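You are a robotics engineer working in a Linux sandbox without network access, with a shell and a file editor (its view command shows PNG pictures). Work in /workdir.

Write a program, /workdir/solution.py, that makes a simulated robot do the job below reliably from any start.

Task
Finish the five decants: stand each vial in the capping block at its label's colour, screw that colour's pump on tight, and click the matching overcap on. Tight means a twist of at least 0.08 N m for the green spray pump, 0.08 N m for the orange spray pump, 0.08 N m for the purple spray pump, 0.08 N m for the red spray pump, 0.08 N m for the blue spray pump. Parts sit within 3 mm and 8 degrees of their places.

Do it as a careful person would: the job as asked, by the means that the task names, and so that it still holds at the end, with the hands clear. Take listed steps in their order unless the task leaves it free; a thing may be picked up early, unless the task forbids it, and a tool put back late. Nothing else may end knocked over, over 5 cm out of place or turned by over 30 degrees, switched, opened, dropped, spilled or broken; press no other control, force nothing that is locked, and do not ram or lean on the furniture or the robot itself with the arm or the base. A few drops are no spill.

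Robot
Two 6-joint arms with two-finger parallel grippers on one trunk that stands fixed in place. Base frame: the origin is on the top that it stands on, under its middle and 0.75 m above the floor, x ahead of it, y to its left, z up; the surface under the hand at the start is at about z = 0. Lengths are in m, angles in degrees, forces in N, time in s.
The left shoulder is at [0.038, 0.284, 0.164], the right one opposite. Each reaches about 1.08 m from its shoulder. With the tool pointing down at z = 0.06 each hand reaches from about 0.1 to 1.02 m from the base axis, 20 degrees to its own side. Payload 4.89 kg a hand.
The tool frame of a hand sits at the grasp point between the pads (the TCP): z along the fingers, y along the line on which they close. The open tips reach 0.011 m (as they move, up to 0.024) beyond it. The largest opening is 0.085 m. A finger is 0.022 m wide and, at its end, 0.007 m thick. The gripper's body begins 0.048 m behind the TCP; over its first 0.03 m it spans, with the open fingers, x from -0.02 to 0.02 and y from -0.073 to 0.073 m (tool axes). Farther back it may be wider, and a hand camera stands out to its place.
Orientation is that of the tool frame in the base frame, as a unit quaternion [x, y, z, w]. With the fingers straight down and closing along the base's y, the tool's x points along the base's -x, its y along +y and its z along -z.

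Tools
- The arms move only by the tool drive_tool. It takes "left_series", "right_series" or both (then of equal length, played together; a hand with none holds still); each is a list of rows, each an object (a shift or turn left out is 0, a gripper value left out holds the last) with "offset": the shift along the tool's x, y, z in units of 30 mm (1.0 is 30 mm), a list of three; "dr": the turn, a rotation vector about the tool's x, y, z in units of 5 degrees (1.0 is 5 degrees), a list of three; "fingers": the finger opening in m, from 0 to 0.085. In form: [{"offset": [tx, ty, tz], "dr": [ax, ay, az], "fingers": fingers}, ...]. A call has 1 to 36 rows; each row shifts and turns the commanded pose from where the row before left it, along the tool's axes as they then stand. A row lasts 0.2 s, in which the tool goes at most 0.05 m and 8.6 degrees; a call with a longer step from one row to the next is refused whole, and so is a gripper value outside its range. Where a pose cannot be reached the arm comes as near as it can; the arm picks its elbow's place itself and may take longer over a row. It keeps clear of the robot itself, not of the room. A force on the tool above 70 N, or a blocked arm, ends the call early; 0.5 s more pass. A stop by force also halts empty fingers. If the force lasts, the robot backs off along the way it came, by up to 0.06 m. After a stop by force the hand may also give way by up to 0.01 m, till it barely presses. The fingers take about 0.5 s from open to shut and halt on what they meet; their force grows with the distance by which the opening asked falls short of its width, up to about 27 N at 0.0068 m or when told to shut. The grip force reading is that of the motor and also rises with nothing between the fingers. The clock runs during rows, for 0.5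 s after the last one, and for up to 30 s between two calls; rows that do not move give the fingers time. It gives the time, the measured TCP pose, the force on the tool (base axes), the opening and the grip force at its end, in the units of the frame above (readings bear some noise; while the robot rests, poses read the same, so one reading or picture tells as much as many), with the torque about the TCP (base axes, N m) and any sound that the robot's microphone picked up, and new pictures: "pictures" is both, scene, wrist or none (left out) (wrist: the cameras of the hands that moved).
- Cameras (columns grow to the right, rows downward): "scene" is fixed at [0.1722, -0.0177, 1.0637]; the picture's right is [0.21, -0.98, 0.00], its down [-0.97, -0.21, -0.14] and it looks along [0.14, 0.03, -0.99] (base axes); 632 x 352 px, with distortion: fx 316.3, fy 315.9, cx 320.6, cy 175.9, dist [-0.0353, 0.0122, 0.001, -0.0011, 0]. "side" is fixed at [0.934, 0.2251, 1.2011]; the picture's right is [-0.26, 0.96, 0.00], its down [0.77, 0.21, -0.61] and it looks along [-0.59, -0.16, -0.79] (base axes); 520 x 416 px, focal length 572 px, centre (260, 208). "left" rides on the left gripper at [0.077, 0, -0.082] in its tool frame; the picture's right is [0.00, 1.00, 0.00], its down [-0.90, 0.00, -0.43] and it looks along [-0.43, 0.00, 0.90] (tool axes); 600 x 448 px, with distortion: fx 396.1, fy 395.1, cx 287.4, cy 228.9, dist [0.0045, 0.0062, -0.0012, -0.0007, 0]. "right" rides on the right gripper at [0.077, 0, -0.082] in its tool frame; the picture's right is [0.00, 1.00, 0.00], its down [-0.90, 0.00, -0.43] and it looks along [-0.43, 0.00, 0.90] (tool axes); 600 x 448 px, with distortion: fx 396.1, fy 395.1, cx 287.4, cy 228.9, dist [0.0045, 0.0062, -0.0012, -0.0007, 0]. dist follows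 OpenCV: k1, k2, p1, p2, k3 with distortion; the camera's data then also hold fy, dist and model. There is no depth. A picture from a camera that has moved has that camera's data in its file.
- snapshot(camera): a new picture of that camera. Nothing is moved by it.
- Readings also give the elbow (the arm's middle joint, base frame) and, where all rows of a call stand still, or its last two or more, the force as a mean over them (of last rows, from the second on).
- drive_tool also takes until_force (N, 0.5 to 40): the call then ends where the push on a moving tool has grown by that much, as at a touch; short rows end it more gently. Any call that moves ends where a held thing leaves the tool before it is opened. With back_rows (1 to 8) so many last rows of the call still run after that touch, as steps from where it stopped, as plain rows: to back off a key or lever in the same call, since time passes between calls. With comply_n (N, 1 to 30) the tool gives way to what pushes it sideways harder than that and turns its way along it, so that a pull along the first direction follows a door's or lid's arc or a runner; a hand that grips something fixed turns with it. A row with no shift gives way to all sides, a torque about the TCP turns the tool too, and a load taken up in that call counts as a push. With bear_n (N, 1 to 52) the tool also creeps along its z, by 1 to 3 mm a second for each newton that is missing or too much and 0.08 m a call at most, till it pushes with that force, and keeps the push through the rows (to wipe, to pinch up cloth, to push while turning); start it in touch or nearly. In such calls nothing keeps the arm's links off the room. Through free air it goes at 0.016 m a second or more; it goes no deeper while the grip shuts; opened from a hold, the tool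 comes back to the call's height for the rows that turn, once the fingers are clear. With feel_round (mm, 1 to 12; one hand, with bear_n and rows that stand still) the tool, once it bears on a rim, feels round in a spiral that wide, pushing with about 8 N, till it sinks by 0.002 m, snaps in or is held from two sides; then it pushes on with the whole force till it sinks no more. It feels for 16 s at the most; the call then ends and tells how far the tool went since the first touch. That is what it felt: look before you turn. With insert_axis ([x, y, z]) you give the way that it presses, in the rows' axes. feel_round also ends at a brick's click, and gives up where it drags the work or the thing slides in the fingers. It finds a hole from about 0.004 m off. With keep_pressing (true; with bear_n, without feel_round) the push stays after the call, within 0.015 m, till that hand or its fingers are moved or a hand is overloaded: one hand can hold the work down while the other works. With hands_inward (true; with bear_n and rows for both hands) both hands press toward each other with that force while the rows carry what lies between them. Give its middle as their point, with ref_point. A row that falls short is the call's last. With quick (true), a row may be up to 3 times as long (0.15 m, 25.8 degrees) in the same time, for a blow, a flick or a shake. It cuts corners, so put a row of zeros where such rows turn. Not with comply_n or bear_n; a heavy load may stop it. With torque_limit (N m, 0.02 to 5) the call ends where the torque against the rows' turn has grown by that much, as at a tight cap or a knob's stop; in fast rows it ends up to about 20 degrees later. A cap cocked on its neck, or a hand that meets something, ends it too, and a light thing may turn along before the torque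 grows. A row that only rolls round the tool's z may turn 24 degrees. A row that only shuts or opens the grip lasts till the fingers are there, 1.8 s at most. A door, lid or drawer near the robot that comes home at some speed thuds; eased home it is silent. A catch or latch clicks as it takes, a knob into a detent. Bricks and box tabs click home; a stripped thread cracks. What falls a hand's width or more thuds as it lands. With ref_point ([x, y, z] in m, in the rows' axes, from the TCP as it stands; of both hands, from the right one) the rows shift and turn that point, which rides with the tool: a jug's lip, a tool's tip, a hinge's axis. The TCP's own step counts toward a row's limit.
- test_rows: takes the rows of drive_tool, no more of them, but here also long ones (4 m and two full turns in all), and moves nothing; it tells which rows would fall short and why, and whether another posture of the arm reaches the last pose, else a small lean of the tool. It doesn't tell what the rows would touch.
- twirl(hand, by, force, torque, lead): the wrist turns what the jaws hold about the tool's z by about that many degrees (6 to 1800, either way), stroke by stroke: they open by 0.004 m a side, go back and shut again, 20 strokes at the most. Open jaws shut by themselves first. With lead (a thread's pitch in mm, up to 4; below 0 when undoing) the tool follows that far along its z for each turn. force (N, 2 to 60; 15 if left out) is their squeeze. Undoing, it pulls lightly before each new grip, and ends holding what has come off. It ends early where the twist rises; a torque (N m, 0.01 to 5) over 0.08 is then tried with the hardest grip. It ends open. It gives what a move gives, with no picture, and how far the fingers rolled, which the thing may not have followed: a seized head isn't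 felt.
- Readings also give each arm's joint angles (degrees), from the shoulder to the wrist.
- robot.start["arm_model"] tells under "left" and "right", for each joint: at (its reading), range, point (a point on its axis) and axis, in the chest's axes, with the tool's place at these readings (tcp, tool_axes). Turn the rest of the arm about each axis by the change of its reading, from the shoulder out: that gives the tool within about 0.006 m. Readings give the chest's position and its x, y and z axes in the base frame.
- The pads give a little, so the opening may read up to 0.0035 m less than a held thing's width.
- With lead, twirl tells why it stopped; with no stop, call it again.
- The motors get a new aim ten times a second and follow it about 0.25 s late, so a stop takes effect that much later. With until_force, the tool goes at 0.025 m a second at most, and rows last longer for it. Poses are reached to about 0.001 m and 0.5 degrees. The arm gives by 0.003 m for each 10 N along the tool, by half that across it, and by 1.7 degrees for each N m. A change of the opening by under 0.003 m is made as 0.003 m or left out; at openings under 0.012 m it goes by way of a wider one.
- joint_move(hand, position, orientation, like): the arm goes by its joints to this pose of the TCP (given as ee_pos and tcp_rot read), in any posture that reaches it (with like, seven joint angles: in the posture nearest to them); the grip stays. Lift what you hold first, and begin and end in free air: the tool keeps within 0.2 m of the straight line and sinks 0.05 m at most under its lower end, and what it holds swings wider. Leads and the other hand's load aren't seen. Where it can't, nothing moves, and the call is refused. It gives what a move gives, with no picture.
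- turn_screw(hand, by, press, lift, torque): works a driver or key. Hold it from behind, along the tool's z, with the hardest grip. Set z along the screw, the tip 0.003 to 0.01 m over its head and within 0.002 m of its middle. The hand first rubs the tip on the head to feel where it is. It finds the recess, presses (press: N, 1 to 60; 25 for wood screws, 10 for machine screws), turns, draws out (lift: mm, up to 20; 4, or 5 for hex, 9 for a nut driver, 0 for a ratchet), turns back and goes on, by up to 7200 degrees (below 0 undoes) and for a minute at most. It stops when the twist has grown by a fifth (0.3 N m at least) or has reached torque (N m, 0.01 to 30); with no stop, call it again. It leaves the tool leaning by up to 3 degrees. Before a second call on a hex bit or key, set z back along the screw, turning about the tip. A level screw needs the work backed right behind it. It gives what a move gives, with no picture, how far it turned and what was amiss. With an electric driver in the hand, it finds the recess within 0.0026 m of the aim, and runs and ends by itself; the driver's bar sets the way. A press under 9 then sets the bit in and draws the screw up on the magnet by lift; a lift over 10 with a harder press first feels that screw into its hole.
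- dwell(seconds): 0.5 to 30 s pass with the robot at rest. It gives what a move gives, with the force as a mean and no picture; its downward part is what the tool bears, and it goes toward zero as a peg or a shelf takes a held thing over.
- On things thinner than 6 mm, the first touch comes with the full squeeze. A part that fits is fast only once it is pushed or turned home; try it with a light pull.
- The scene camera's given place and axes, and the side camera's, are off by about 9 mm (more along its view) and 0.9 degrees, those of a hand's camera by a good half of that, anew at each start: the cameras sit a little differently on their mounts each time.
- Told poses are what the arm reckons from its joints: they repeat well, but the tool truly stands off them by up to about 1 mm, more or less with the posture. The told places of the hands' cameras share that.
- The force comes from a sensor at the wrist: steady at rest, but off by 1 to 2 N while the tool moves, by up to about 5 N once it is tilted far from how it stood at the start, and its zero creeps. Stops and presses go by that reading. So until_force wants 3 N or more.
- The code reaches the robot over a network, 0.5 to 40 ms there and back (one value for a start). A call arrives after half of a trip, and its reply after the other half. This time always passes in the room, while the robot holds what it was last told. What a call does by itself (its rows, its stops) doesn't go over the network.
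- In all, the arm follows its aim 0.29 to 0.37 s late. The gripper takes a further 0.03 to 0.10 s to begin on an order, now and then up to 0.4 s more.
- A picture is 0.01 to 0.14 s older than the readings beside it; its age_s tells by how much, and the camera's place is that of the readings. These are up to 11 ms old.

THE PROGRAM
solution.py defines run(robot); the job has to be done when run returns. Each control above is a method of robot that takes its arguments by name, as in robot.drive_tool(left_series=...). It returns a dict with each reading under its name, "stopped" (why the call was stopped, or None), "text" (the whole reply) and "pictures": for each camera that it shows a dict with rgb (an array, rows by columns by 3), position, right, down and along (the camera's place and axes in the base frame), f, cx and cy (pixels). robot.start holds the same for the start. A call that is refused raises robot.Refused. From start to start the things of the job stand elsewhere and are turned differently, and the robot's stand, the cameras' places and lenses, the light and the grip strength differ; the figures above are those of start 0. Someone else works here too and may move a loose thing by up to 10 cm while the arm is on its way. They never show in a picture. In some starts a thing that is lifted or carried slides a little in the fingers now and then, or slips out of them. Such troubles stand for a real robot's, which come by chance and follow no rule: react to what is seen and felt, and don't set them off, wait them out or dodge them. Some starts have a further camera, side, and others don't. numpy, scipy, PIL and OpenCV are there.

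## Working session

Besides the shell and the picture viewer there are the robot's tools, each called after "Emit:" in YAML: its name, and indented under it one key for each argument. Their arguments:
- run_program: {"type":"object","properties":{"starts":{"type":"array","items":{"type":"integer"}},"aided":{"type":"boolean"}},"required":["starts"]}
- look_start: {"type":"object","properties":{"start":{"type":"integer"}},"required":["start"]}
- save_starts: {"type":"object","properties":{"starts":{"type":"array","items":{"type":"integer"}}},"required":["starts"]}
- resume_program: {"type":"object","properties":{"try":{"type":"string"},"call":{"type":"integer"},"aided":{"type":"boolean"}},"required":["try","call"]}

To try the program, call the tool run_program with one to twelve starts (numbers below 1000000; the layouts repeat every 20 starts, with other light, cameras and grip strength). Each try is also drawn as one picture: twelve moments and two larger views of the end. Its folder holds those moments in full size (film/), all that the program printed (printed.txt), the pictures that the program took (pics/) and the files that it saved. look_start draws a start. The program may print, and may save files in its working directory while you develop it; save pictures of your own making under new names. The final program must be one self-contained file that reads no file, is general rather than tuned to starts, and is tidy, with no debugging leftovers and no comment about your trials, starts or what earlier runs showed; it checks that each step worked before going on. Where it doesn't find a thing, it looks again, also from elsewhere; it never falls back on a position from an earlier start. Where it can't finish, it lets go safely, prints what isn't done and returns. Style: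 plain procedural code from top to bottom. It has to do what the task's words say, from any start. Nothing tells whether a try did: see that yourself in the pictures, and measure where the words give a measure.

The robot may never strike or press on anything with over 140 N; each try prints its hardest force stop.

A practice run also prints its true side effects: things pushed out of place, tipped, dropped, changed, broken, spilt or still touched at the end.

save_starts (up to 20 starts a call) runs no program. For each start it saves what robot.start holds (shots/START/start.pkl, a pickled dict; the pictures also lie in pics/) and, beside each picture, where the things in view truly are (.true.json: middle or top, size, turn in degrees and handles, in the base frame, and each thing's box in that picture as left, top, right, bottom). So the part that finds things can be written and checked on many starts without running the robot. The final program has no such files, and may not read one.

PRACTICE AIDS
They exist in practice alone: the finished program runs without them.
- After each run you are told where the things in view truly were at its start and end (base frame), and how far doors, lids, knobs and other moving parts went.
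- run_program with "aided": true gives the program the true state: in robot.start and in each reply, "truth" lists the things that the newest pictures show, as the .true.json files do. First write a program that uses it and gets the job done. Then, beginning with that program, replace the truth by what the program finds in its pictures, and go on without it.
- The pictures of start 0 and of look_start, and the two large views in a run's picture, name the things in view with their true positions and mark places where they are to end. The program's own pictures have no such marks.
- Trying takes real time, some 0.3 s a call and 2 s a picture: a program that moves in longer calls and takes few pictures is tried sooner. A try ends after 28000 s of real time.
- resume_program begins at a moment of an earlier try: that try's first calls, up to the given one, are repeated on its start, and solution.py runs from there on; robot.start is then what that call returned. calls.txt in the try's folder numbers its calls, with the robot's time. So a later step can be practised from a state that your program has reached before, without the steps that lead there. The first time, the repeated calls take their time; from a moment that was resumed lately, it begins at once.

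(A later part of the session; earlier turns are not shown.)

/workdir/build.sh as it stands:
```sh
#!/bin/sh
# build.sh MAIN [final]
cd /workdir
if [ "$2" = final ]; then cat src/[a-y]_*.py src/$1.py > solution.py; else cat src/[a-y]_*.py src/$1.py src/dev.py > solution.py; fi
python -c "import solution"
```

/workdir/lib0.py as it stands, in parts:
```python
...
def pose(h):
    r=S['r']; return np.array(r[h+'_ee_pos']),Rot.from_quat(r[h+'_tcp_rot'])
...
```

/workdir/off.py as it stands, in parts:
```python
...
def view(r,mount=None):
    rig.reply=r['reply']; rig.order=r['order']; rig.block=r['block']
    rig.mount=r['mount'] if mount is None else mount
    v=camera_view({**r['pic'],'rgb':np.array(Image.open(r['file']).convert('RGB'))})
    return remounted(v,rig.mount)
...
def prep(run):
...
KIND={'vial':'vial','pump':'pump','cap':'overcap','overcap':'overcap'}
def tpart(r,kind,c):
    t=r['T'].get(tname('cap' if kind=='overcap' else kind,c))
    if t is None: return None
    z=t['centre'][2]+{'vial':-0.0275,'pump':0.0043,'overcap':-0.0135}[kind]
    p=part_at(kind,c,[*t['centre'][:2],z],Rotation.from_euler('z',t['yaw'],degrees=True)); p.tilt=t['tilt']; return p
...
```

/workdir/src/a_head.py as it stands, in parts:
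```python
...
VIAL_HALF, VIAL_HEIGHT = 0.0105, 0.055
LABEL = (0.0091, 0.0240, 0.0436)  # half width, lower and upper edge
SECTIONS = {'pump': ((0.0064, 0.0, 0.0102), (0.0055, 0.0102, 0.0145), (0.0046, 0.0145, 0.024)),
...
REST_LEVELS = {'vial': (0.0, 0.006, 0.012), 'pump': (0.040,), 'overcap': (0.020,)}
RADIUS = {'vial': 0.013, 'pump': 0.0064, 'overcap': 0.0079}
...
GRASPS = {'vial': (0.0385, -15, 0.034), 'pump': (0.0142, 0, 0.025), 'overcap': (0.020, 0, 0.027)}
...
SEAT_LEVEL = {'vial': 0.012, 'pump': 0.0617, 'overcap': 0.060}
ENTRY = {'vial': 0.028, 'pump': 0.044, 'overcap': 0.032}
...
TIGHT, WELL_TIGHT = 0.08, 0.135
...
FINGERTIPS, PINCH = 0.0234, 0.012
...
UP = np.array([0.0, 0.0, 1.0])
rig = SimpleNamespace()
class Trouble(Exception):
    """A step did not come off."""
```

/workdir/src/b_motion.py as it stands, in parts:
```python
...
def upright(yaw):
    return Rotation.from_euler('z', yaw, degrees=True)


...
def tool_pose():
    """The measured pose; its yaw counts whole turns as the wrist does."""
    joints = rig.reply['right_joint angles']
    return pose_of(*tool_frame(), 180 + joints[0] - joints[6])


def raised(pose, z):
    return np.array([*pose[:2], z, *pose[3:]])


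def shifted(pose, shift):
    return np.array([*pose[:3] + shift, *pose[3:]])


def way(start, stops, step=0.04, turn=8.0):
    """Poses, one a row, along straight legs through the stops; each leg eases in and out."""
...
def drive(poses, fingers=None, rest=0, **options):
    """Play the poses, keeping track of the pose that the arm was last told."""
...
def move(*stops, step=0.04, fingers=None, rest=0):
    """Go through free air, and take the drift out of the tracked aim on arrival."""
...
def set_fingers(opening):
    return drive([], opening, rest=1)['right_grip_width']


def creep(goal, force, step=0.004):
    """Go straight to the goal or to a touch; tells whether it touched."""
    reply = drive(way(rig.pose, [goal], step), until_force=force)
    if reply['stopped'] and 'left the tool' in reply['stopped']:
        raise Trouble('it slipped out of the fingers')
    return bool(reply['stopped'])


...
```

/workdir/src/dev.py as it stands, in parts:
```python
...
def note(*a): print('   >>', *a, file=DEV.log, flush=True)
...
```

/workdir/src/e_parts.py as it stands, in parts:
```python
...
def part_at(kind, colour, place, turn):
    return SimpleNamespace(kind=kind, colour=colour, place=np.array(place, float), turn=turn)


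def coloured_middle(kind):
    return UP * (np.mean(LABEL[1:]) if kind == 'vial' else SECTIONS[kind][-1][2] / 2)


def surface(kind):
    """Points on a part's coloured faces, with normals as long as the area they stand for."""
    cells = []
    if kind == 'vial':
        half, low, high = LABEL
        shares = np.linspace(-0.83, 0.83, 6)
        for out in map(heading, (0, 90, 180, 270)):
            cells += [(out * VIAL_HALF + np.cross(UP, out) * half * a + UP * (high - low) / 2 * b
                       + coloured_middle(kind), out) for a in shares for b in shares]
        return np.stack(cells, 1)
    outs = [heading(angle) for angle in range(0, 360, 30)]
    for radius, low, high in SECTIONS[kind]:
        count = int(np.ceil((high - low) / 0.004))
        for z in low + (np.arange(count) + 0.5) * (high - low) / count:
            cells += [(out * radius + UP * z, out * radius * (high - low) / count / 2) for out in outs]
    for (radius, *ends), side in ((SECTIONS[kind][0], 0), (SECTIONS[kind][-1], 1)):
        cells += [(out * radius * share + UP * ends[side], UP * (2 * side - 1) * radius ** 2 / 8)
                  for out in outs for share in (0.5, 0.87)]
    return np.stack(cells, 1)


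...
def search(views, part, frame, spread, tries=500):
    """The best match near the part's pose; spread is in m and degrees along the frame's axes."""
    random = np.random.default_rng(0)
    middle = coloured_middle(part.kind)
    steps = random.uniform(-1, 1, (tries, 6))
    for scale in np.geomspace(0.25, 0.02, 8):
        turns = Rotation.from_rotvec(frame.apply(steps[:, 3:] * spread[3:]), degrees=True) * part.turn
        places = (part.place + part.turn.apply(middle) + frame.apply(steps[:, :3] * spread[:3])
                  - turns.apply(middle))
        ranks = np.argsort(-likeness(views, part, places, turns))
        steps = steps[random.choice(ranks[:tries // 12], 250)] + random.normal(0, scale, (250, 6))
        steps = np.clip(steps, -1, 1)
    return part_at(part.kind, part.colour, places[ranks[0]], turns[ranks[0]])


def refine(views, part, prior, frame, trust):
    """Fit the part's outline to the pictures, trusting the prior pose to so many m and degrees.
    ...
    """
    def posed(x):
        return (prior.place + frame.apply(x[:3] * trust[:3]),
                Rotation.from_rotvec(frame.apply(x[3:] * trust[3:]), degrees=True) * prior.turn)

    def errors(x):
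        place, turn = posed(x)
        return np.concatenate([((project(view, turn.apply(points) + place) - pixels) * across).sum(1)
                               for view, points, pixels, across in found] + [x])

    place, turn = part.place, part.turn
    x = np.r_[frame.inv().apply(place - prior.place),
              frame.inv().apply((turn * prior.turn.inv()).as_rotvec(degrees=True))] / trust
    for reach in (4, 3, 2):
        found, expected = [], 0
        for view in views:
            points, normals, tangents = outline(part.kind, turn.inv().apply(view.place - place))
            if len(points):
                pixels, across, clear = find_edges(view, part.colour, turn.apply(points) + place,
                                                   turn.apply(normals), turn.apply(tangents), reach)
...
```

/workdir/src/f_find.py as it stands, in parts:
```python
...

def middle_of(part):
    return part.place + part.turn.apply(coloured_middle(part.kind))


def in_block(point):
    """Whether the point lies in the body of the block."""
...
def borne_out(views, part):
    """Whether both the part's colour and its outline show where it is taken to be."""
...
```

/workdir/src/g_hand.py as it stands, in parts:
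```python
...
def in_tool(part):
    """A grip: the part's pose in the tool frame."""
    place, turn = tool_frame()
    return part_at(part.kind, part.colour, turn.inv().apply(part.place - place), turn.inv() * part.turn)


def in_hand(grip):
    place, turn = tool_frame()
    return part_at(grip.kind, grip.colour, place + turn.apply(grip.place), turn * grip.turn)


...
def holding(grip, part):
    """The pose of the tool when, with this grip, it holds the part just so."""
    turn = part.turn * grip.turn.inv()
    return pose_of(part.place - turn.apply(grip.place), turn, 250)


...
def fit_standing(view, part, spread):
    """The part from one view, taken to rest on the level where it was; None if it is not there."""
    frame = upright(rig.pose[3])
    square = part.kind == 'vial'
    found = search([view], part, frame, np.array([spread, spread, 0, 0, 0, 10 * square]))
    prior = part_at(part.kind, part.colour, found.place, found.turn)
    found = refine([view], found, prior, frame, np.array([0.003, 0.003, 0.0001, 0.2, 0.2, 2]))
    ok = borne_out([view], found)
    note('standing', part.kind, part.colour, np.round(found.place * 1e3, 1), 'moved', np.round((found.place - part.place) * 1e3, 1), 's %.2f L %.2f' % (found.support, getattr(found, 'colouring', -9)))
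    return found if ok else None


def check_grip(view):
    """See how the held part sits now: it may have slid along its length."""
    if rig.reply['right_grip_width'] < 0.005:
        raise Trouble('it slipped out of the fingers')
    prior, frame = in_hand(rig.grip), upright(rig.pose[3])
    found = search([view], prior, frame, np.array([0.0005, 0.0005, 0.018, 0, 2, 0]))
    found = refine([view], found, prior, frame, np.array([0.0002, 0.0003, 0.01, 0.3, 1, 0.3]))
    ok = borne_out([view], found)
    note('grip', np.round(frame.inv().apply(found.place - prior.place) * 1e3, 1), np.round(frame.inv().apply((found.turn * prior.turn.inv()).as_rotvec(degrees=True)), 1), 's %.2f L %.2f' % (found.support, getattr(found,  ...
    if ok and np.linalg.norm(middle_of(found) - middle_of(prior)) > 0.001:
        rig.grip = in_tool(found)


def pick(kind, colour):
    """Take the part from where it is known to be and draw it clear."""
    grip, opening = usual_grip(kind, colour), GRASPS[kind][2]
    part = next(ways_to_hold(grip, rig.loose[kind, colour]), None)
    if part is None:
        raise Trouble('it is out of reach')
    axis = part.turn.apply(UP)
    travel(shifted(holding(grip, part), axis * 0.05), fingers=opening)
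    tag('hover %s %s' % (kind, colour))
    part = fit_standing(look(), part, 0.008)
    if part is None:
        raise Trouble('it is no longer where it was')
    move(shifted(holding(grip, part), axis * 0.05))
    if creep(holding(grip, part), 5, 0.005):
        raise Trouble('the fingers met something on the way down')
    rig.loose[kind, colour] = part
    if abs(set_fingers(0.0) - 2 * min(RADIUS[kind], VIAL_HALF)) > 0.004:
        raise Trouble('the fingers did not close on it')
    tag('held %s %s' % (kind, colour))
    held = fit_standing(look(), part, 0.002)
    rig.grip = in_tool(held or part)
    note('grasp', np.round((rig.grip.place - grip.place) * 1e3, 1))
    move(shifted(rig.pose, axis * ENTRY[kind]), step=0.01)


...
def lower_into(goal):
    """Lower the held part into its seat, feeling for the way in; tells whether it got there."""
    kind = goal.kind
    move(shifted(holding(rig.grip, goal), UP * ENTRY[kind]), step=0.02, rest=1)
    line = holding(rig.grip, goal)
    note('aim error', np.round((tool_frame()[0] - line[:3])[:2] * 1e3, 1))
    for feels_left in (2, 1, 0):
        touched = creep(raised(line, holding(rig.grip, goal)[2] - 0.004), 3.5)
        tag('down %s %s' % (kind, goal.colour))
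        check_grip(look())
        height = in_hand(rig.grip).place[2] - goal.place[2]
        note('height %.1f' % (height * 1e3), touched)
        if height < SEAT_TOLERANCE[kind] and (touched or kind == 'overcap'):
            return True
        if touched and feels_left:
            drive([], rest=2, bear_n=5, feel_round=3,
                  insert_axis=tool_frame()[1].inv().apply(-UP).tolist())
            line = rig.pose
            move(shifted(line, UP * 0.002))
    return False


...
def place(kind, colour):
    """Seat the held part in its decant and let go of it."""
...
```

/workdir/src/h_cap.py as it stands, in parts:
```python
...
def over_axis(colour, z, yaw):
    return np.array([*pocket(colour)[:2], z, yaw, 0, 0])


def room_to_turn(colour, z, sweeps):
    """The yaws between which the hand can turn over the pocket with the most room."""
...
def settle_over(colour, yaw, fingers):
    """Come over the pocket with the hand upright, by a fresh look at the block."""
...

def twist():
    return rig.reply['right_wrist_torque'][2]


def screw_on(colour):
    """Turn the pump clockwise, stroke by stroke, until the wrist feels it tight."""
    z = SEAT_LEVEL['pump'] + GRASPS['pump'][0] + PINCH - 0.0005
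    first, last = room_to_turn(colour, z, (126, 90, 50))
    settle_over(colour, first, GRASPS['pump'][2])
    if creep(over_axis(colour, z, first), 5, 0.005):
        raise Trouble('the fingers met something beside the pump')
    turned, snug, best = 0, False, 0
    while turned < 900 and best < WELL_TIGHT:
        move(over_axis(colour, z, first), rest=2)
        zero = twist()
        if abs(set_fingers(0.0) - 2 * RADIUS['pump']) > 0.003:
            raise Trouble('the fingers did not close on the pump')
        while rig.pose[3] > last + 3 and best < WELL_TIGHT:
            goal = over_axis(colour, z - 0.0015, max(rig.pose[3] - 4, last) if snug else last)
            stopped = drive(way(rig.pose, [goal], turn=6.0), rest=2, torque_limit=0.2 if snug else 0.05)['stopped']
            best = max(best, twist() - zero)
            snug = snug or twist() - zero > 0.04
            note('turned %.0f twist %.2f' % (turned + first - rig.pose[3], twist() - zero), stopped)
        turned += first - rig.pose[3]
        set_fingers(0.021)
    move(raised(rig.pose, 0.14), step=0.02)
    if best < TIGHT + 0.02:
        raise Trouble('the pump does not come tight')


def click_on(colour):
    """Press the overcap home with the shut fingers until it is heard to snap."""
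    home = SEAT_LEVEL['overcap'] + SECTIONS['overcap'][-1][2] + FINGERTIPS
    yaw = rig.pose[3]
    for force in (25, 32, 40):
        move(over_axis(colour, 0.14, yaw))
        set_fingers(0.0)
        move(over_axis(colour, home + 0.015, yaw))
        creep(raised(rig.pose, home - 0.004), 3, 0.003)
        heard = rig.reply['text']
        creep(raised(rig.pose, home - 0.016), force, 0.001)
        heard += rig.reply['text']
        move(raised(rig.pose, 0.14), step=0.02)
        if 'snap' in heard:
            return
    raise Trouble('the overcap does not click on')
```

```bash
cd /workdir && python - <<'E'
p='src/e_parts.py'; s=open(p).read()
s=s.replace('''    def posed(x):
        return (prior.place + frame.apply(x[:3] * trust[:3]),
                Rotation.from_rotvec(frame.apply(x[3:] * trust[3:]), degrees=True) * prior.turn)
''','''    def posed(x):
        turn = Rotation.from_rotvec(frame.apply(x[3:] * trust[3:]), degrees=True) * prior.turn
        middle = middle_of(prior) + frame.apply(x[:3] * trust[:3])
        return middle - turn.apply(coloured_middle(part.kind)), turn
''')
s=s.replace("frame.inv().apply(place - prior.place),","frame.inv().apply(middle_of(part) - middle_of(prior)),")
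s=s.replace('''def surface(kind):''','''def middle_of(part):
    return part.place + part.turn.apply(coloured_middle(part.kind))


def surface(kind):''')
s=s.replace('''        places = (part.place + part.turn.apply(middle) + frame.apply(steps[:, :3] * spread[:3])
                  - turns.apply(middle))''','''        places = middle_of(part) + frame.apply(steps[:, :3] * spread[:3]) - turns.apply(middle)''')
open(p,'w').write(s)
p='src/f_find.py'; s=open(p).read()
s=s.replace('''def middle_of(part):
    return part.place + part.turn.apply(coloured_middle(part.kind))


''','')
open(p,'w').write(s)
E
./build.sh z_main; cat > t13.py <<'E'
from off import *
ims=[]; A={}
tx=float(sys.argv[1])
for run in sys.argv[2:]:
    R=prep(run); ref=None
    for r in R:
        w=r['tag'].split()
        if not w or w[0] not in('held','over','down','lifted') or r['reply']['right_grip_width']<0.005: continue
        v=view(r); rig.pose=tool_pose(); F=upright(rig.pose[3])
        if w[0]=='held':
            K=KIND[w[1]]; c=w[2]; t=tpart(r,K,c)
            if t is None: ref=None; continue
            if K=='vial': t.turn=F
            t.place[2]=min(REST_LEVELS[K],key=lambda z:abs(z-t.place[2]))
            a=refine([v],search([v],t,F,np.array([.002,.002,0,0,0,0])),t,F,np.array([0.003, 0.003, 0.0001, 0.2, 0.2, 2]))
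            grip=in_tool(a); ref=None
        elif ref is None: continue
        prior=in_hand(grip)
        p=search([v],prior,F,np.array([.0005,.0005,.018,0,14,0]))
        q=refine([v],p,prior,F,np.array([tx,.0005,.02,.5,15,.5])); borne_out([v],q)
        if ref is None: ref=in_tool(q); base=prior
        else: base=in_hand(ref)
        d=F.inv().apply(middle_of(q)-middle_of(base))*1e3; a=F.inv().apply((q.turn*base.turn.inv()).as_rotvec(degrees=True))
        A.setdefault((K,w[0]=='held'),[]).append([d[0],d[2],a[1]])
        if abs(d[2])>1.3 or abs(a[1])>3.5 or q.support<0.55: print(run,K,c,f"{w[0][0]} {d[0]:4.1f}{d[2]:6.1f}{a[1]:5.1f}° s{q.support:.1f} L{q.colouring:.1f}")
for k,a in A.items(): print(k,len(a),np.median(a,0),np.percentile(abs(np.array(a)-np.median(a,0)),80,axis=0))
E
python t13.py 0.0002 18.6 18.14 13.3 13.5 13.2 12
```

```text
18.6 vial red o  0.0  -2.3  0.5° s0.9 L0.7
18.6 vial red d  0.0  -2.3  0.4° s0.9 L0.6
18.6 vial red h  0.1   2.1  6.3° s0.6 L0.6
18.6 vial red o -0.1  -1.6 -4.6° s0.8 L0.7
18.6 vial red d  0.0  -1.4 -4.8° s0.7 L0.6
18.6 vial red h  0.0   1.9  6.1° s0.6 L0.6
18.6 vial red o -0.0  -1.7 -4.3° s0.8 L0.7
18.6 vial red d  0.0  -1.2 -4.2° s0.8 L0.5
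18.6 vial red h  0.1   2.2  6.9° s0.6 L0.6
18.6 vial red o -0.1  -1.4 -4.7° s0.8 L0.7
18.6 vial red d  0.1  -1.3 -4.8° s0.8 L0.6
18.6 vial red h  0.1   2.3  7.0° s0.6 L0.6
18.6 vial red o -0.1 -18.0  5.9° s0.9 L0.3
18.14 vial orange d -0.0   4.7 15.4° s0.6 L-0.1
18.14 vial purple d -0.0  -0.2 -7.4° s0.6 L0.9
18.14 vial blue o  0.0   5.4 18.7° s0.5 L0.9
18.14 vial blue d  0.0  -3.3-13.0° s0.5 L0.9
18.14 overcap green d  0.8  -1.6-20.5° s0.5 L0.9
13.3 vial orange l -0.0 -13.9  0.3° s0.9 L0.6
13.3 vial orange o -0.0 -14.0  0.6° s1.0 L0.3
13.3 pump orange h  0.0  -1.5  5.5° s0.7 L0.5
13.3 pump orange l -0.1   1.1 -3.7° s0.7 L0.3
13.3 pump orange o -0.1   1.0 -5.5° s0.9 L0.3
13.3 overcap orange l -1.5  -1.9 -1.6° s0.8 L0.8
13.3 overcap orange o -1.7  -2.6 -0.6° s0.8 L0.5
13.3 overcap purple h -1.4  -1.8 -2.3° s0.8 L0.8
13.3 overcap red o -2.0  -2.7 -2.4° s0.9 L0.9
13.5 overcap orange l -1.2  -1.5 -1.9° s0.8 L0.8
13.2 vial purple l  0.0  -0.2 -6.9° s0.7 L0.9
('vial', True) 31 [-0.01  0.18  1.3 ] [0.04 0.11 0.48]
('vial', False) 62 [ 0.01 -0.01 -0.1 ] [0.04 1.3  3.06]
('pump', True) 14 [-0.04 -0.06 -0.53] [0.07 0.11 0.89]
('pump', False) 30 [0.01 0.08 0.38] [0.15 0.34 0.61]
('overcap', True) 12 [-0.26 -0.37 -1.2 ] [0.39 0.44 1.07]
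('overcap', False) 24 [-0.17 -0.57 -0.52] [1.14 1.13 1.62]
```

```bash
cd /workdir && python - <<'E'
p='src/a_head.py'; s=open(p).read()
s=s.replace("LABEL = (0.0091, 0.0240, 0.0436)","LABEL = (0.0091, 0.0243, 0.0436)")
open(p,'w').write(s)
p='src/g_hand.py'; s=open(p).read()
a=s.index("def check_grip"); b=s.index("def pick(")
s=s[:a]+'''def check_grip(view):
    """See how the held part sits now: it may have slid down and swung between the pads."""
    if rig.reply['right_grip_width'] < 0.005:
        raise Trouble('it slipped out of the fingers')
    prior, frame = in_hand(rig.grip), upright(rig.pose[3])
    starts = prior, search([view], prior, frame, np.array([0.0005, 0.0005, 0.02, 0, 15, 0]))
    stayed, slid = (refine([view], start, prior, frame, np.array([5e-5, 5e-4, 0.02, 0.5, 15, 0.5]))
                    for start in starts)
    found = slid if slid.support > stayed.support + 0.12 else stayed
    slide = middle_of(found) - middle_of(prior)
    note('grip', np.round(frame.inv().apply(slide) * 1e3, 1), np.round(frame.inv().apply((found.turn * prior.turn.inv()).as_rotvec(degrees=True)), 1), 's %.2f %.2f' % (stayed.support, slid.support))
    if found.support < 0.55 or np.linalg.norm(slide) < 0.0016:
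        return
    if np.degrees((found.turn * prior.turn.inv()).magnitude()) < 3.5:
        found = part_at(prior.kind, prior.colour, prior.place + slide, prior.turn)
    note('SLID')
    rig.grip = in_tool(found)


'''+s[b:]
s=s.replace("move(shifted(holding(rig.grip, goal), UP * ENTRY[kind]), step=0.02, rest=1)","move(shifted(holding(rig.grip, goal), UP * (ENTRY[kind] + 0.02)), step=0.02, rest=1)")
s=s.replace("creep(raised(line, holding(rig.grip, goal)[2] - 0.004), 3.5)","creep(raised(line, holding(rig.grip, goal)[2] - 0.004), 3.5, 0.005)")
s=s.replace('''    ok = borne_out([view], found)
    note('sits',''','''    ok = borne_out([view], found) or found.support > 0.55
    note('sits',''')
open(p,'w').write(s)
p='src/h_cap.py'; s=open(p).read()
a=s.index("def twist():"); b=s.index("def click_on")
s=s[:a]+'''def twist():
    return rig.reply['right_wrist_torque'][2]


def stroke(colour, z, last, zero):
    """Turn the gripped pump toward the last yaw; gives the twist that it held, if it resisted."""
    while rig.pose[3] > last + 16:
        goal = over_axis(colour, z, last + 12)
        if not drive(way(rig.pose, [goal], turn=7.0), torque_limit=0.06)['stopped']:
            break
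        held = []
        while len(held) < 3 and max(held, default=0) < WELL_TIGHT:
            drive([rig.pose - [0, 0, 0, 4, 0, 0]], rest=3)
            held.append(twist() - zero)
        note('resists', np.round(held, 2))
        if max(held) > 0.06:
            return max(held)
    return 0


def screw_on(colour):
    """Turn the pump clockwise, stroke by stroke, until the wrist feels it tight."""
    z = SEAT_LEVEL['pump'] + GRASPS['pump'][0] + PINCH - 0.0005
    first, last = room_to_turn(colour, z, (140, 105, 70))
    settle_over(colour, first, GRASPS['pump'][2])
    if creep(over_axis(colour, z, first), 5, 0.005):
        raise Trouble('the fingers met something beside the pump')
    turned, twists = 0, [0]
    while turned < 900 and max(twists) < WELL_TIGHT and np.count_nonzero(twists) < 3:
        move(over_axis(colour, z, first), rest=3)
        zero = twist()
        if abs(set_fingers(0.0) - 2 * RADIUS['pump']) > 0.003:
            raise Trouble('the fingers did not close on the pump')
        twists.append(stroke(colour, z - 0.0015, last, zero))
        turned += first - rig.pose[3]
        note('turned %.0f' % turned, np.round(twists, 2))
        set_fingers(0.021)
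    move(raised(rig.pose, 0.14), step=0.02)
    if max(twists) < TIGHT + 0.02:
        raise Trouble('the pump does not come tight')


'''+s[b:]
open(p,'w').write(s)
E
./build.sh z_main
cat > rep.py <<'E'
import sys,re,glob
for run in sys.argv[1:]:
  for d in sorted(glob.glob("runs/%03d_start%s"%(int(run.split('.')[0]),run.split('.')[1] if '.' in run else '*'))):
    print('##',d); line=''
    L=open(d+'/log.txt').read().split('\n'); pg=None
    for l in L:
        m=re.match(r'\s+>> (.*)',l)
        if 'feel_round' in l: line+=' FEEL'; continue
        if 'left the tool' in l: line+=' LEFT(%s)'%l[:60]
        if 'heard' in l and 'snap' not in l: line+=' '+re.search(r'heard.*',l)[0]
        if not m: continue
        t=m[1]
        if t.startswith('====='):
            w=t.split(); line+=('\n' if w[2]=='green' else ' |')+' '+w[1][0].upper()+w[2][0]+':'
        elif t.startswith('height'): line+=' h'+'%.0f'%float(t.split()[1])
        elif t.startswith('grip'): pg=t
        elif t.startswith('SLID'): line+=' SLID'+re.sub(r'\s+',' ',pg[4:])
        elif t.startswith('turned'): line+=' t'+t.split()[1]
        elif t.startswith('resists'): line+=' r'+re.sub(r'\s+',',',t[8:].replace('0.','.'))
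        elif t.startswith(('standing','sits')):
            s,Lk=map(float,re.search(r's (\S+) L (\S+)',t).groups())
            if s<0.6 or Lk<0.35: line+=' %s(s%.2f,L%.2f)'%(t[:3],s,Lk)
        elif t.startswith('block'):
            v=list(map(float,t[t.index('[')+1:-1].split()))
            if max(map(abs,v))>1.2: line+=' B'+str([round(x,1) for x in v])
        elif t.startswith(('TROUBLE','FAILED','STOPPED','real','Traceback','NOTE')): line+=' <'+t+'>'
    print(line.strip('\n'))
E
```

```text
(no output)
```

Emit:
run_program:
  starts: [6,17,19,10]
  aided: true

```text
start 6: the program ran to its end; ended at 857 s after 595 calls; force stops 0; side effects: none; picture: runs/019_start6/film.png
truly, at the start (base frame, m): capping block middle [0.204, 0.115, 0.016], turned 66.0 degrees; citrus decant vial middle [0.281, 0.393, 0.034], turned -100.0 degrees; amber decant vial middle [0.219, 0.322, 0.034], turned -100.0 degrees; violet decant vial middle [0.262, 0.287, 0.034], turned -100.0 degrees; cedar decant vial middle [0.271, 0.34, 0.034], turned -100.0 degrees; marine decant vial middle [0.229, 0.375, 0.034], turned -100.0 degrees; green spray pump middle [0.284, -0.11, 0.036], turned -90.0 degrees; green overcap middle [0.235, -0.147, 0.034], turned -90.0 degrees; orange spray pump middle [0.285, -0.184, 0.036], turned -90.0 degrees; orange overcap middle [0.234, -0.036, 0.034], turned -90.0 degrees; purple spray pump middle [0.284, -0.036, 0.036], turned -90.0 degrees; purple overcap middle [0.235, -0.184, 0.034], turned -90.0 degrees; red spray pump middle [0.285, -0.147, 0.036], turned -90.0 degrees; red overcap middle [0.234, -0.073, 0.034], turned -90.0 degrees; blue spray pump middle [0.284, -0.073, 0.036], turned -90.0 degrees; blue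 overcap middle [0.234, -0.11, 0.034], turned -90.0 degrees
truly, at the end (base frame, m): capping block middle [0.204, 0.115, 0.016], turned 66.0 degrees; citrus decant vial middle [0.169, 0.037, 0.04], turned -117.0 degrees; amber decant vial middle [0.187, 0.076, 0.04], turned -116.0 degrees; violet decant vial middle [0.204, 0.115, 0.04], turned -27.0 degrees; cedar decant vial middle [0.222, 0.154, 0.04], turned -27.0 degrees; marine decant vial middle [0.24, 0.194, 0.04], turned -117.0 degrees; green spray pump middle [0.169, 0.037, 0.056], turned -40.0 degrees; green overcap middle [0.169, 0.037, 0.073], turned 27.0 degrees; orange spray pump middle [0.187, 0.076, 0.056], turned 61.0 degrees; orange overcap middle [0.187, 0.076, 0.073], turned -86.0 degrees; purple spray pump middle [0.204, 0.115, 0.056], turned -27.0 degrees; purple overcap middle [0.204, 0.115, 0.073], turned 51.0 degrees; red spray pump middle [0.222, 0.154, 0.056], turned -30.0 degrees; red overcap middle [0.222, 0.154, 0.073], turned -89.0 degrees; blue spray pump middle [0.24, 0.194, 0.056], turned -54.0 degrees; blue overcap middle [0.24, 0.194, 0.073], turned -84.0 degrees

start 17: the program ran to its end; ended at 871 s after 615 calls; force stops 0; side effects: none; picture: runs/019_start17/film.png
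truly, at the start (base frame, m): capping block middle [0.208, 0.072, 0.016], turned -73.0 degrees; citrus decant vial middle [0.317, 0.354, 0.034], turned -93.0 degrees; amber decant vial middle [0.196, 0.267, 0.028], turned -80.0 degrees; violet decant vial middle [0.311, 0.247, 0.034], turned -93.0 degrees; cedar decant vial middle [0.314, 0.3, 0.034], turned -93.0 degrees; marine decant vial middle [0.267, 0.33, 0.034], turned -93.0 degrees; green spray pump middle [0.242, -0.154, 0.036], turned -90.0 degrees; green overcap middle [0.192, -0.191, 0.034], turned -90.0 degrees; orange spray pump middle [0.242, -0.228, 0.036], turned -90.0 degrees; orange overcap middle [0.192, -0.08, 0.034], turned -90.0 degrees; purple spray pump middle [0.242, -0.08, 0.036], turned -90.0 degrees; purple overcap middle [0.192, -0.228, 0.034], turned -90.0 degrees; red spray pump middle [0.242, -0.191, 0.036], turned -90.0 degrees; red overcap middle [0.192, -0.117, 0.034], turned -90.0 degrees; blue spray pump middle [0.242, -0.117, 0.036], turned -90.0 degrees; blue overcap middle [0.192, -0.154, 0.034], turned -90.0 degrees
truly, at the end (base frame, m): capping block middle [0.209, 0.071, 0.016], turned -73.0 degrees; citrus decant vial middle [0.183, 0.153, 0.04], turned -166.0 degrees; amber decant vial middle [0.196, 0.112, 0.04], turned -75.0 degrees; violet decant vial middle [0.209, 0.071, 0.04], turned 15.0 degrees; cedar decant vial middle [0.222, 0.03, 0.04], turned 15.0 degrees; marine decant vial middle [0.234, -0.011, 0.04], turned -76.0 degrees; green spray pump middle [0.183, 0.153, 0.056], turned -61.0 degrees; green overcap middle [0.192, -0.191, 0.034], turned -90.0 degrees; orange spray pump middle [0.196, 0.112, 0.056], turned 68.0 degrees; orange overcap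 middle [0.196, 0.112, 0.073], turned -89.0 degrees; purple spray pump middle [0.209, 0.071, 0.056], turned -84.0 degrees; purple overcap middle [0.209, 0.071, 0.073], turned 63.0 degrees; red spray pump middle [0.222, 0.03, 0.056], turned 44.0 degrees; red overcap middle [0.222, 0.03, 0.073], turned -81.0 degrees; blue spray pump middle [0.234, -0.011, 0.056], turned -84.0 degrees; blue overcap middle [0.234, -0.011, 0.073], turned -69.0 degrees
red pump: it does not show in its place; trying again
Not done: the green decant: the pump does not come tight

start 19: the program ran to its end; ended at 1438 s after 1201 calls; force stops 0; side effects: none; picture: runs/019_start19/film.png
truly, at the start (base frame, m): capping block middle [0.216, 0.038, 0.016], turned -180.0 degrees; citrus decant vial middle [0.277, 0.248, 0.034], turned -123.0 degrees; amber decant vial middle [0.193, 0.207, 0.034], turned -123.0 degrees; violet decant vial middle [0.218, 0.158, 0.034], turned -123.0 degrees; cedar decant vial middle [0.248, 0.203, 0.034], turned -123.0 degrees; marine decant vial middle [0.222, 0.252, 0.034], turned -123.0 degrees; green spray pump middle [0.313, -0.111, 0.036], turned -80.0 degrees; green overcap middle [0.269, -0.155, 0.034], turned -80.0 degrees; orange spray pump middle [0.325, -0.184, 0.036], turned -80.0 degrees; orange overcap middle [0.251, -0.046, 0.034], turned -80.0 degrees; purple spray pump middle [0.3, -0.038, 0.036], turned -80.0 degrees; purple overcap middle [0.275, -0.192, 0.034], turned -80.0 degrees; red spray pump middle [0.319, -0.147, 0.036], turned -80.0 degrees; red overcap middle [0.257, -0.082, 0.034], turned -80.0 degrees; blue spray pump middle [0.306, -0.074, 0.036], turned -80.0 degrees; blue overcap middle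 [0.263, -0.119, 0.034], turned -80.0 degrees
truly, at the end (base frame, m): capping block middle [0.216, 0.038, 0.016], turned 180.0 degrees; citrus decant vial middle [0.302, 0.037, 0.04], turned -180.0 degrees; amber decant vial middle [0.26, 0.038, 0.04], turned -180.0 degrees; violet decant vial middle [0.216, 0.038, 0.04], turned 179.0 degrees; cedar decant vial middle [0.174, 0.038, 0.04], turned 180.0 degrees; marine decant vial middle [0.13, 0.038, 0.04], turned 178.0 degrees; green spray pump middle [0.302, 0.037, 0.058], turned -15.0 degrees; green overcap middle [0.27, -0.155, 0.034], turned -81.0 degrees; orange spray pump middle [0.326, -0.183, 0.036], turned -79.0 degrees; orange overcap middle [0.25, -0.046, 0.034], turned -80.0 degrees; purple spray pump middle [0.216, 0.038, 0.058], turned -113.0 degrees; purple overcap middle [0.276, -0.191, 0.034], turned -81.0 degrees; red spray pump middle [0.318, -0.146, 0.036], turned -74.0 degrees; red overcap middle [0.257, -0.083, 0.034], turned -80.0 degrees; blue spray pump middle [0.13, 0.038, 0.056], turned -45.0 degrees; blue overcap middle [0.13, 0.038, 0.073], turned -154.0 degrees
green vial: it is no longer where it was; trying again
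orange pump: it does not go in; trying again
orange pump: it does not go in; trying again
orange pump: it does not go in; trying again
orange pump: it does not go in; trying again
orange pump: it does not go in; trying again
red pump: it does not go in; trying again
red pump: it does not go in; trying again
red pump: it does not go in; trying again
red pump: it does not go in; trying again
red pump: it does not go in; trying again
Not done: the green decant: the fingers did not close on the pump
Not done: the orange decant: the pump could not be put in place
Not done: the purple decant: the fingers did not close on the pump
Not done: the red decant: the pump could not be put in place

start 10: the program ran to its end; ended at 842 s after 1027 calls; force stops 0; side effects: none; picture: runs/019_start10/film.png
truly, at the start (base frame, m): capping block middle [0.247, 0.015, 0.016], turned -127.0 degrees; citrus decant vial middle [0.219, 0.313, 0.034], turned -72.0 degrees; amber decant vial middle [0.198, 0.221, 0.034], turned -72.0 degrees; violet decant vial middle [0.252, 0.21, 0.034], turned -72.0 degrees; cedar decant vial middle [0.235, 0.261, 0.034], turned -72.0 degrees; marine decant vial middle [0.181, 0.272, 0.034], turned -72.0 degrees; green spray pump middle [0.259, -0.214, 0.036], turned -92.0 degrees; green overcap middle [0.207, -0.249, 0.034], turned -92.0 degrees; orange spray pump middle [0.256, -0.288, 0.036], turned -92.0 degrees; orange overcap middle [0.211, -0.138, 0.034], turned -92.0 degrees; purple spray pump middle [0.261, -0.14, 0.036], turned -92.0 degrees; purple overcap middle [0.206, -0.286, 0.034], turned -92.0 degrees; red spray pump middle [0.257, -0.251, 0.036], turned -92.0 degrees; red overcap middle [0.21, -0.175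, 0.034], turned -92.0 degrees; blue spray pump middle [0.26, -0.177, 0.036], turned -92.0 degrees; blue overcap middle [0.209, -0.212, 0.034], turned -92.0 degrees
truly, at the end (base frame, m): capping block middle [0.247, 0.015, 0.016], turned -127.0 degrees; citrus decant vial middle [0.299, 0.084, 0.04], turned 140.0 degrees; amber decant vial middle [0.273, 0.049, 0.04], turned -39.0 degrees; violet decant vial middle [0.247, 0.015, 0.04], turned -40.0 degrees; cedar decant vial middle [0.221, -0.019, 0.04], turned -40.0 degrees; marine decant vial middle [0.196, -0.053, 0.04], turned -127.0 degrees; green spray pump middle [0.299, 0.084, 0.056], turned -126.0 degrees; green overcap middle [0.299, 0.084, 0.073], turned -45.0 degrees; orange spray pump middle [0.273, 0.049, 0.056], turned 42.0 degrees; orange overcap middle [0.273, 0.049, 0.073], turned -88.0 degrees; purple spray pump middle [0.247, 0.015, 0.056], turned -84.0 degrees; purple overcap middle [0.207, -0.287, 0.034], turned -92.0 degrees; red spray pump middle [0.221, -0.019, 0.056], turned 6.0 degrees; red overcap middle [0.221, -0.019, 0.073], turned -100.0 degrees; blue spray pump middle [0.196, -0.053, 0.058], turned -86.0 degrees; blue overcap middle [0.209, -0.213, 0.034], turned -92.0 degrees
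purple overcap: it is out of reach; trying again
purple overcap: it is out of reach; trying again
purple overcap: it is out of reach; trying again
purple overcap: it is out of reach; trying again
purple overcap: it is out of reach; trying again
Not done: the blue decant: the capping block does not stay put
Not done: the purple decant: the overcap could not be put in place
```

```bash
cd /workdir && python rep.py 19
```

```text
## runs/019_start10
 Vg: h0 | Vo: h0 sit(s1.00,L-0.13) | Vp: h-0 | Vr: h-0 | Vb: h-0
 Pg: h4 FEEL SLID [ 0. -0.1 2. ] [ 1.7 -0.4 0. ] s 0.89 0.90 h0 t128 t256 r[.1,.09,.11] t371 r[.05,.06,.04] r[-.01,.14] t398 | Po: h5 FEEL SLID [0. 0.3 1.8] [ 0.2 -1.7 0. ] s 0.80 0.57 h0 t128 t256 r[.01,.04,.04] r[.05,.11,.13] t382 r[-.02,.15] t393 | Pp: h4 FEEL h-1 t128 t256 r[.08,.12,.14] t362 | Pr: h4 FEEL h-1 t128 t256 r[.11,.13,.09] t362 r[.12,.12,.14] t378 | Pb: h-0 <FAILED the capping block does not stay put>
 Og: h10 | Oo: h10 sit(s0.59,L0.48) | Op: <TROUBLE it is out of reach> <TROUBLE it is out of reach> <TROUBLE it is out of reach> <TROUBLE it is out of reach> <TROUBLE it is out of reach> <FAILED the overcap could not be put in place> | Or: h10 <real time 782 cpu 88>
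## runs/019_start17
 Vg: h19 FEEL h0 | Vo: h19 FEEL h-0 sit(s0.61,L-0.95) | Vp: h-0 | Vr: h-0 sit(s0.93,L-0.18) | Vb: SLID [-0. -0.1 -2.3] [0.1 1.2 0. ] s 0.43 0.89 h0
 Pg: h4 FEEL h-2 t128 t256 r[.,.07,.06] t357 r[.01,.07,.08] t372 r[.02,.03,.07] t386 <FAILED the pump does not come tight> | Po: h-1 t128 t256 r[.01,.13,.14] t360 | Pp: h-0 t128 t256 r[.,.1,.13] t357 r[.,.13,.13] t373 r[.01,.12,.1,] t394 | Pr: h2 sit(s0.43,L0.36) <TROUBLE it does not show in its place> h-0 t128 t256 r[-.01,.03,.04] r[.13,.13,.13] t385 r[.11,.12,.12] t398 r[-.01,.14] t409 | Pb: h-1 t128 t256 r[.07,.1,.11] t354 r[-.01,.13,.12] t370 r[.01,.14] t383 | Oo: h1 sit(s0.87,L0.24) | Op: h0 | Or: h0 | Ob: h0 <real time 969 cpu 59>
## runs/019_start19
 Vg: sta(s0.50,L0.88) <TROUBLE it is no longer where it was> sta(s0.54,L0.92) h18 FEEL h-0 B[0.3, -0.6, 0.1, 359.6] | Vo: B[-0.3, -0.0, -0.0, -359.9] h-0 B[-0.0, 0.3, 0.2, 360.0] sit(s0.75,L-0.87) | Vp: B[0.1, -0.0, -0.1, -360.0] h-0 | Vr: h-0 sit(s0.93,L0.04) | Vb: h0
 Pg: h4 FEEL h-1 B[0.2, -45.1, 0.3, 0.0] <FAILED the fingers did not close on the pump> | Po: h-4 h-4 h-4 h-4 h-4 h-4 h-4 h-4 h-4 h-4 h-4 h-4 <TROUBLE it does not go in> h-0 h-4 h-4 h-4 h-4 h-5 h-5 h-4 h-4 h-4 h-4 h-5 h-5 <TROUBLE it does not go in> h-1 h-4 h-4 h-4 h-4 h-4 h-4 h-5 h-5 h-5 h-5 h-5 h-5 <TROUBLE it does not go in> h8 FEEL SLID [-0. 0. 1.7] [-0.4 -0. -0. ] s 0.62 0.70 h0 h-4 h-4 h-4 h-5 h-5 h-5 h-4 h-4 h-4 h-5 h-5 h-5 <TROUBLE it does not go in> h-0 h-4 h-4 h-4 h-4 h-4 h-4 h-5 h-5 h-5 h-5 h-5 h-5 <TROUBLE it does not go in> h-0 <FAILED the pump could not be put in place> | Pp: B[0.1, 45.1, 0.1, 359.9] B[-0.1, -0.3, 0.0, -359.9] h0 B[0.1, -44.7, -0.2, 360.0] B[-0.1, -0.1, 0.1, -360.1] <FAILED the fingers did not close on the pump> | Pr: h-4 h-4 h-4 h-4 h-4 h-4 B[-0.4, -0.0, 0.2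, 360.0] h-5 h-5 h-5 h-5 h-5 h-5 <TROUBLE it does not go in> h-1 B[0.3, 0.2, -0.2, -360.0] h-4 h-4 h-4 B[-0.1, -0.0, 0.1, 360.0] h-5 h-5 h-5 B[0.1, -0.1, -0.2, -360.0] h-5 h-5 h-5 B[0.0, 0.1, 0.2, 360.0] h-5 h-5 h-5 <TROUBLE it does not go in> h0 B[-0.3, -0.1, 0.1, -360.0] h-4 h-4 h-4 B[0.0, 0.2, -0.0, 360.0] h-4 h-4 h-4 h-5 h-5 h-5 B[-0.1, -0.1, -0.3, -360.0] h-5 h-5 h-5 <TROUBLE it does not go in> h7 FEEL h-0 h-4 h-4 h-4 h-5 h-5 h-5 B[0.1, -0.1, -0.0, 360.0] h-5 h-5 h-5 B[-0.3, 0.2, -0.1, -360.0] h-5 h-5 h-5 <TROUBLE it does not go in> h-0 B[-0.1, -0.2, -0.0, 360.0] h-3 h-3 h-3 B[0.2, 0.0, -0.0, -360.0] h-5 h-5 h-5 h-5 h-5 h-5 h-5 h-5 h-5 <TROUBLE it does not go in> h-0 <FAILED the pump could not be put in place> | Pb: B[0.4, 45.5, 0.1, 0.1] h-0 B[0.1, -0.4, 0.2, 360.0] t128 t256 r[.05,.12,.14] t360 | Ob: h1 <real time 1264 cpu 169>
## runs/019_start6
 Vg: SLID [ 0. 0. -16.4] [0.1 8.3 0. ] s 0.50 0.82 h4 FEEL h-3 | Vo: SLID [-0. 0.1 -3.2] [-0.1 0.5 -0. ] s 0.46 0.79 h1 sit(s0.79,L-0.77) | Vp: SLID [0. 0.1 1.8] [0. 4.3 0. ] s 0.64 0.54 h2 | Vr: h19 FEEL h0 sit(s0.86,L0.16) | Vb: h-0
 Pg: h-1 t128 t256 r[.,.07,.06] t360 r[.05,.14] t370 | Po: h4 FEEL h-1 t128 t256 r[.06,.07,.09] t364 r[.01,.08,.1,] t377 r[.07,.05,.07] t390 | Pp: h5 FEEL h-1 t128 t256 r[.,.09,.1,] t359 r[.,.14] t376 | Pr: h4 FEEL h-2 t128 t256 r[.09,.11,.13] t364 r[.01,.05,.07] t377 r[.02,.09,.09] t391 | Pb: h-0 t128 t256 r[-.02,.12,.14] t361
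 Og: h10 | Oo: sta(s0.67,L0.31) h0 | Op: h0 | Or: h9 | Ob: sta(s0.45,L0.90) h1 <real time 773 cpu 55>
```

```bash
cd /workdir && sed -n '/===== pump blue/,/===== overcap green/p' runs/019_start10/log.txt | tail -22 | cut -c1-230; sed -n '/===== overcap purple/,/TROUBLE/p' runs/019_start10/log.txt | cut -c1-220 | awk 'NR<6 || NR%12==0'; grep -h "since the first touch" runs/019_*/log.txt | sed -E "s/.*\} (\[[^]]*\]) yaw=([0-9.]+).*touch: (.*)'.*/\1 \2 \3/" | tr '\n' ';'
```

```text
#413 pic after pump blue
   >> block [ 0.33 -0.24 -0.1   0.01]
   >> sits [0.2 0.3 1.3] lean 0.4 s 0.97 L 0.97
#416 607s drive  [195.7,-54.4,139.7] yaw=299.8 z=[-0.2,0.1] F=[0.5,0.2,0.1] Tz=-0.02 w=23.2  
#417 pic settle blue
#419 612s drive  [195.3,13.8,274.6] yaw=180.0 z=[-0.1,0.1] F=[0.5,-0.5,0.1] Tz=-0.01 w=23.2  
#420 pic 
   >> block [-0.11 -0.18  0.2   0.02]
#422 616s drive  [194.7,-55.2,140.2] yaw=299.9 z=[-0.0,-0.3] F=[0.5,-0.2,0.2] Tz=0.0 w=23.2  
#423 pic settle blue
#425 621s drive  [195.3,13.7,274.7] yaw=180.0 z=[0.0,-0.1] F=[0.4,-0.3,-0.3] Tz=-0.03 w=23.2  
#426 pic 
   >> block [ 0.01  0.14 -0.03  0.03]
#428 626s drive  [195.4,-55.4,140.1] yaw=299.9 z=[-0.2,0.1] F=[0.5,0.1,0.5] Tz=-0.01 w=23.2  
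#429 pic settle blue
#431 630s drive  [194.8,13.5,274.2] yaw=180.0 z=[-0.1,0.0] F=[0.3,-0.1,0.3] Tz=-0.01 w=23.2  
#432 pic 
   >> block [ 0.15 -0.37  0.01 -0.02]
   >> FAILED the capping block does not stay put
#433 632s drive  [194.8,13.5,274.2] yaw=180.1 z=[-0.1,-0.0] F=[0.4,-0.3,0.1] Tz=-0.02 w=33.2  
#434 633s drive  [194.8,13.5,274.2] yaw=180.1 z=[-0.1,-0.0] F=[0.3,-0.3,0.2] Tz=-0.03 w=33.2  
   >> ===== overcap green
   >> ===== overcap purple
#491 test right hand would fall short: row 6 (row 6: the arm would meet the robot's body; short by 0.034 m and 0.0 degrees; no clear posture reaches the last pose from here; it doe
#492 test right hand would fall short: row 8 (row 8: the arm would meet the robot's body; short by 0.034 m and 0.0 degrees; no clear posture reaches the last pose from here; it doe
#493 test right hand would fall short: row 6 (row 6: the arm would meet the robot's body; short by 0.035 m and 0.0 degrees; no clear posture reaches the last pose from here; it doe
#494 test right hand would fall short: row 8 (row 8: the arm would meet the robot's body; short by 0.035 m and 0.0 degrees; no clear posture reaches the last pose from here; it doe
#501 test right hand would fall short: row 6 (row 6: the arm would meet the robot's body; short by 0.03 m and 0.0 degrees; no clear posture reaches the last pose from here; it does
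#514 test right hand would fall short: row 4 (row 4: the arm would meet the robot's body; short by 0.013 m and 0.0 degrees; no clear posture reaches the last pose from here; it doe
#526 test right hand would fall short: row 4 (row 4: the arm would meet the robot's body; short by 0.043 m and 0.0 degrees; no clear posture reaches the last pose from here; it doe
#540 test right hand would fall short: row 6 (row 6: the arm would meet the robot's body; short by 0.035 m and 0.0 degrees; no clear posture reaches the last pose from here; it doe
#552 test right hand would fall short: row 4 (row 4: the arm would meet the robot's body; short by 0.014 m and 0.0 degrees; no clear posture reaches the last pose from here; it doe
#567 test right hand would fall short: row 5 (row 5: the arm would meet the robot's body; short by 0.034 m and 0.0 degrees; no clear posture reaches the last pose from here; it doe
[298.4,86.0,86.7] 188.8 [-0.0009,0.0017,-0.0014];[273.6,49.3,86.2] 214.2 [0.0007,0.0012,-0.0016];[244.5,16.7,87.1] 232.0 [-0.0021,0.0019,-0.0001];[223.6,-19.8,86.7] 232.6 [0.0022,0.0013,-0.0053];[178.8,151.4,62.5] 197.7 [-0.0003,-0.0014,0.0002];[197.0,108.6,61.8] 287.7 [0.0008,-0.001,0.0];[186.0,154.6,86.9] 242.3 [0.0031,0.0004,-0.0009];[297.8,38.6,62.0] 179.9 [-0.0008,-0.001,0.0001];[302.3,37.9,87.1] 208.2 [0.0,-0.0007,-0.0013];[327.1,-183.0,64.8] 82.5 [0.0028,-0.0005,-0.0014];[319.8,-146.0,65.7] 152.9 [0.001,-0.0008,-0.0076];[171.6,40.9,74.9] 245.0 [0.0012,0.0014,-0.0007];[222.0,151.9,62.0] 245.7 [0.0,-0.0016,0.0001];[186.8,77.6,86.9] 227.4 [-0.0014,0.0008,-0.0016];[202.6,116.8,85.7] 226.4 [-0.0026,0.0012,-0.0009];[221.4,156.0,86.6] 229.6 [-0.0011,0.0013,-0.0014];
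```

```bash
cd /workdir && python off.py 5 1.0 130,30,470,400 19.17:after_pump_red 19.19:hover_vial_green,settle_green 19.10:settle_blue 19.6:held_overcap_blue; grep -n "pump green" runs/019_start17/log.txt | head -3;  sed -n '/===== pump green/,/===== pump orange/p' runs/019_start17/log.txt | tail -32 | sed -E "s/stopped in row.*/S/" | cut -c1-130
```

```text
46:   >> cand pump green [ 241.8 -154.2   39.4] lean 0 s 0.96 True L 0.92
239:   >> ===== pump green
241:#185 pic hover pump green
#221 297s drive  [182.9,153.4,86.2] yaw=299.7 z=[-0.1,0.2] F=[0.1,-0.4,-0.7] Tz=-0.01 w=21.1  
#222 299s drive  [182.9,153.4,86.3] yaw=299.7 z=[-0.1,0.2] F=[-0.1,-0.7,-0.2] Tz=-0.01 w=13.2  
#223 302s drive {'torque_limit': 0.06} [182.8,153.4,85.7] yaw=210.7 z=[0.1,-0.1] F=[0.6,0.7,-0.1] Tz=-0.01 w=13.2 S
#224 304s drive  [182.8,153.4,85.8] yaw=207.0 z=[0.1,-0.1] F=[0.3,0.5,-0.5] Tz=-0.01 w=13.2  
#225 305s drive  [182.9,153.4,85.8] yaw=203.0 z=[0.1,-0.1] F=[0.4,-1.1,0.5] Tz=0.06 w=13.2  
#226 307s drive  [182.9,153.3,85.8] yaw=199.1 z=[0.2,-0.2] F=[-0.7,-0.4,-0.4] Tz=0.05 w=13.2  
   >> resists [0.   0.07 0.06]
   >> turned 357 [0.   0.   0.   0.07]
#227 308s drive  [182.9,153.4,85.8] yaw=199.1 z=[0.2,-0.2] F=[-0.4,0.1,-0.6] Tz=0.01 w=21.1  
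#228 312s drive  [182.8,153.6,87.3] yaw=300.2 z=[-0.1,0.2] F=[-0.1,0.0,-0.9] Tz=-0.02 w=21.6  
#229 313s drive  [182.7,153.6,87.3] yaw=300.2 z=[-0.1,0.2] F=[0.1,0.0,-0.3] Tz=-0.02 w=13.2  
#230 314s drive {'torque_limit': 0.06} [182.7,153.6,87.3] yaw=297.7 z=[-0.1,0.2] F=[-0.4,0.2,-0.3] Tz=-0.02 w=13.2 S
#231 316s drive  [182.7,153.6,87.3] yaw=294.1 z=[-0.2,0.3] F=[-0.3,0.4,-0.1] Tz=-0.01 w=13.2  
#232 317s drive  [182.8,153.7,87.3] yaw=290.1 z=[-0.1,0.2] F=[0.5,0.3,-0.6] Tz=0.05 w=13.2  
#233 319s drive  [182.8,153.7,87.3] yaw=286.2 z=[-0.0,0.3] F=[-0.1,0.4,-1.2] Tz=0.06 w=13.2  
   >> resists [0.01 0.07 0.08]
   >> turned 372 [0.   0.   0.   0.07 0.08]
#234 320s drive  [182.8,153.7,87.3] yaw=286.2 z=[-0.0,0.3] F=[-0.3,0.3,-1.2] Tz=-0.01 w=21.1  
#235 322s drive  [182.6,152.7,87.1] yaw=300.2 z=[-0.1,0.2] F=[-0.3,0.5,-1.0] Tz=0.0 w=21.1  
#236 323s drive  [182.6,152.7,87.2] yaw=300.2 z=[-0.2,0.3] F=[-0.5,0.3,-0.4] Tz=0.0 w=13.2  
#237 324s drive {'torque_limit': 0.06} [182.7,152.9,87.0] yaw=297.5 z=[-0.2,0.3] F=[0.2,0.2,-0.6] Tz=-0.02 w=13.2 S
#238 325s drive  [182.8,153.1,87.1] yaw=294.1 z=[-0.2,0.4] F=[0.8,1.5,-1.0] Tz=0.02 w=13.2  
#239 327s drive  [182.9,153.1,87.0] yaw=290.1 z=[-0.2,0.4] F=[0.3,0.5,-0.5] Tz=0.03 w=13.2  
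#240 328s drive  [182.9,153.2,87.0] yaw=286.1 z=[-0.1,0.4] F=[0.5,0.4,-0.4] Tz=0.07 w=13.2  
   >> resists [0.02 0.03 0.07]
   >> turned 386 [0.   0.   0.   0.07 0.08 0.07]
#241 330s drive  [182.9,153.2,86.9] yaw=286.1 z=[-0.1,0.4] F=[-0.1,0.3,-0.7] Tz=0.0 w=21.1  
#242 331s drive  [182.7,152.6,139.9] yaw=286.1 z=[-0.1,0.4] F=[0.6,0.7,-0.4] Tz=-0.04 w=21.1  
   >> FAILED the pump does not come tight
#243 332s drive  [182.7,152.6,139.9] yaw=286.1 z=[-0.1,0.4] F=[0.7,0.3,-0.8] Tz=-0.04 w=31.7  
#244 334s drive  [182.6,152.6,165.7] yaw=286.1 z=[-0.1,0.4] F=[0.7,0.4,-0.5] Tz=-0.02 w=31.7  
   >> ===== pump orange
```

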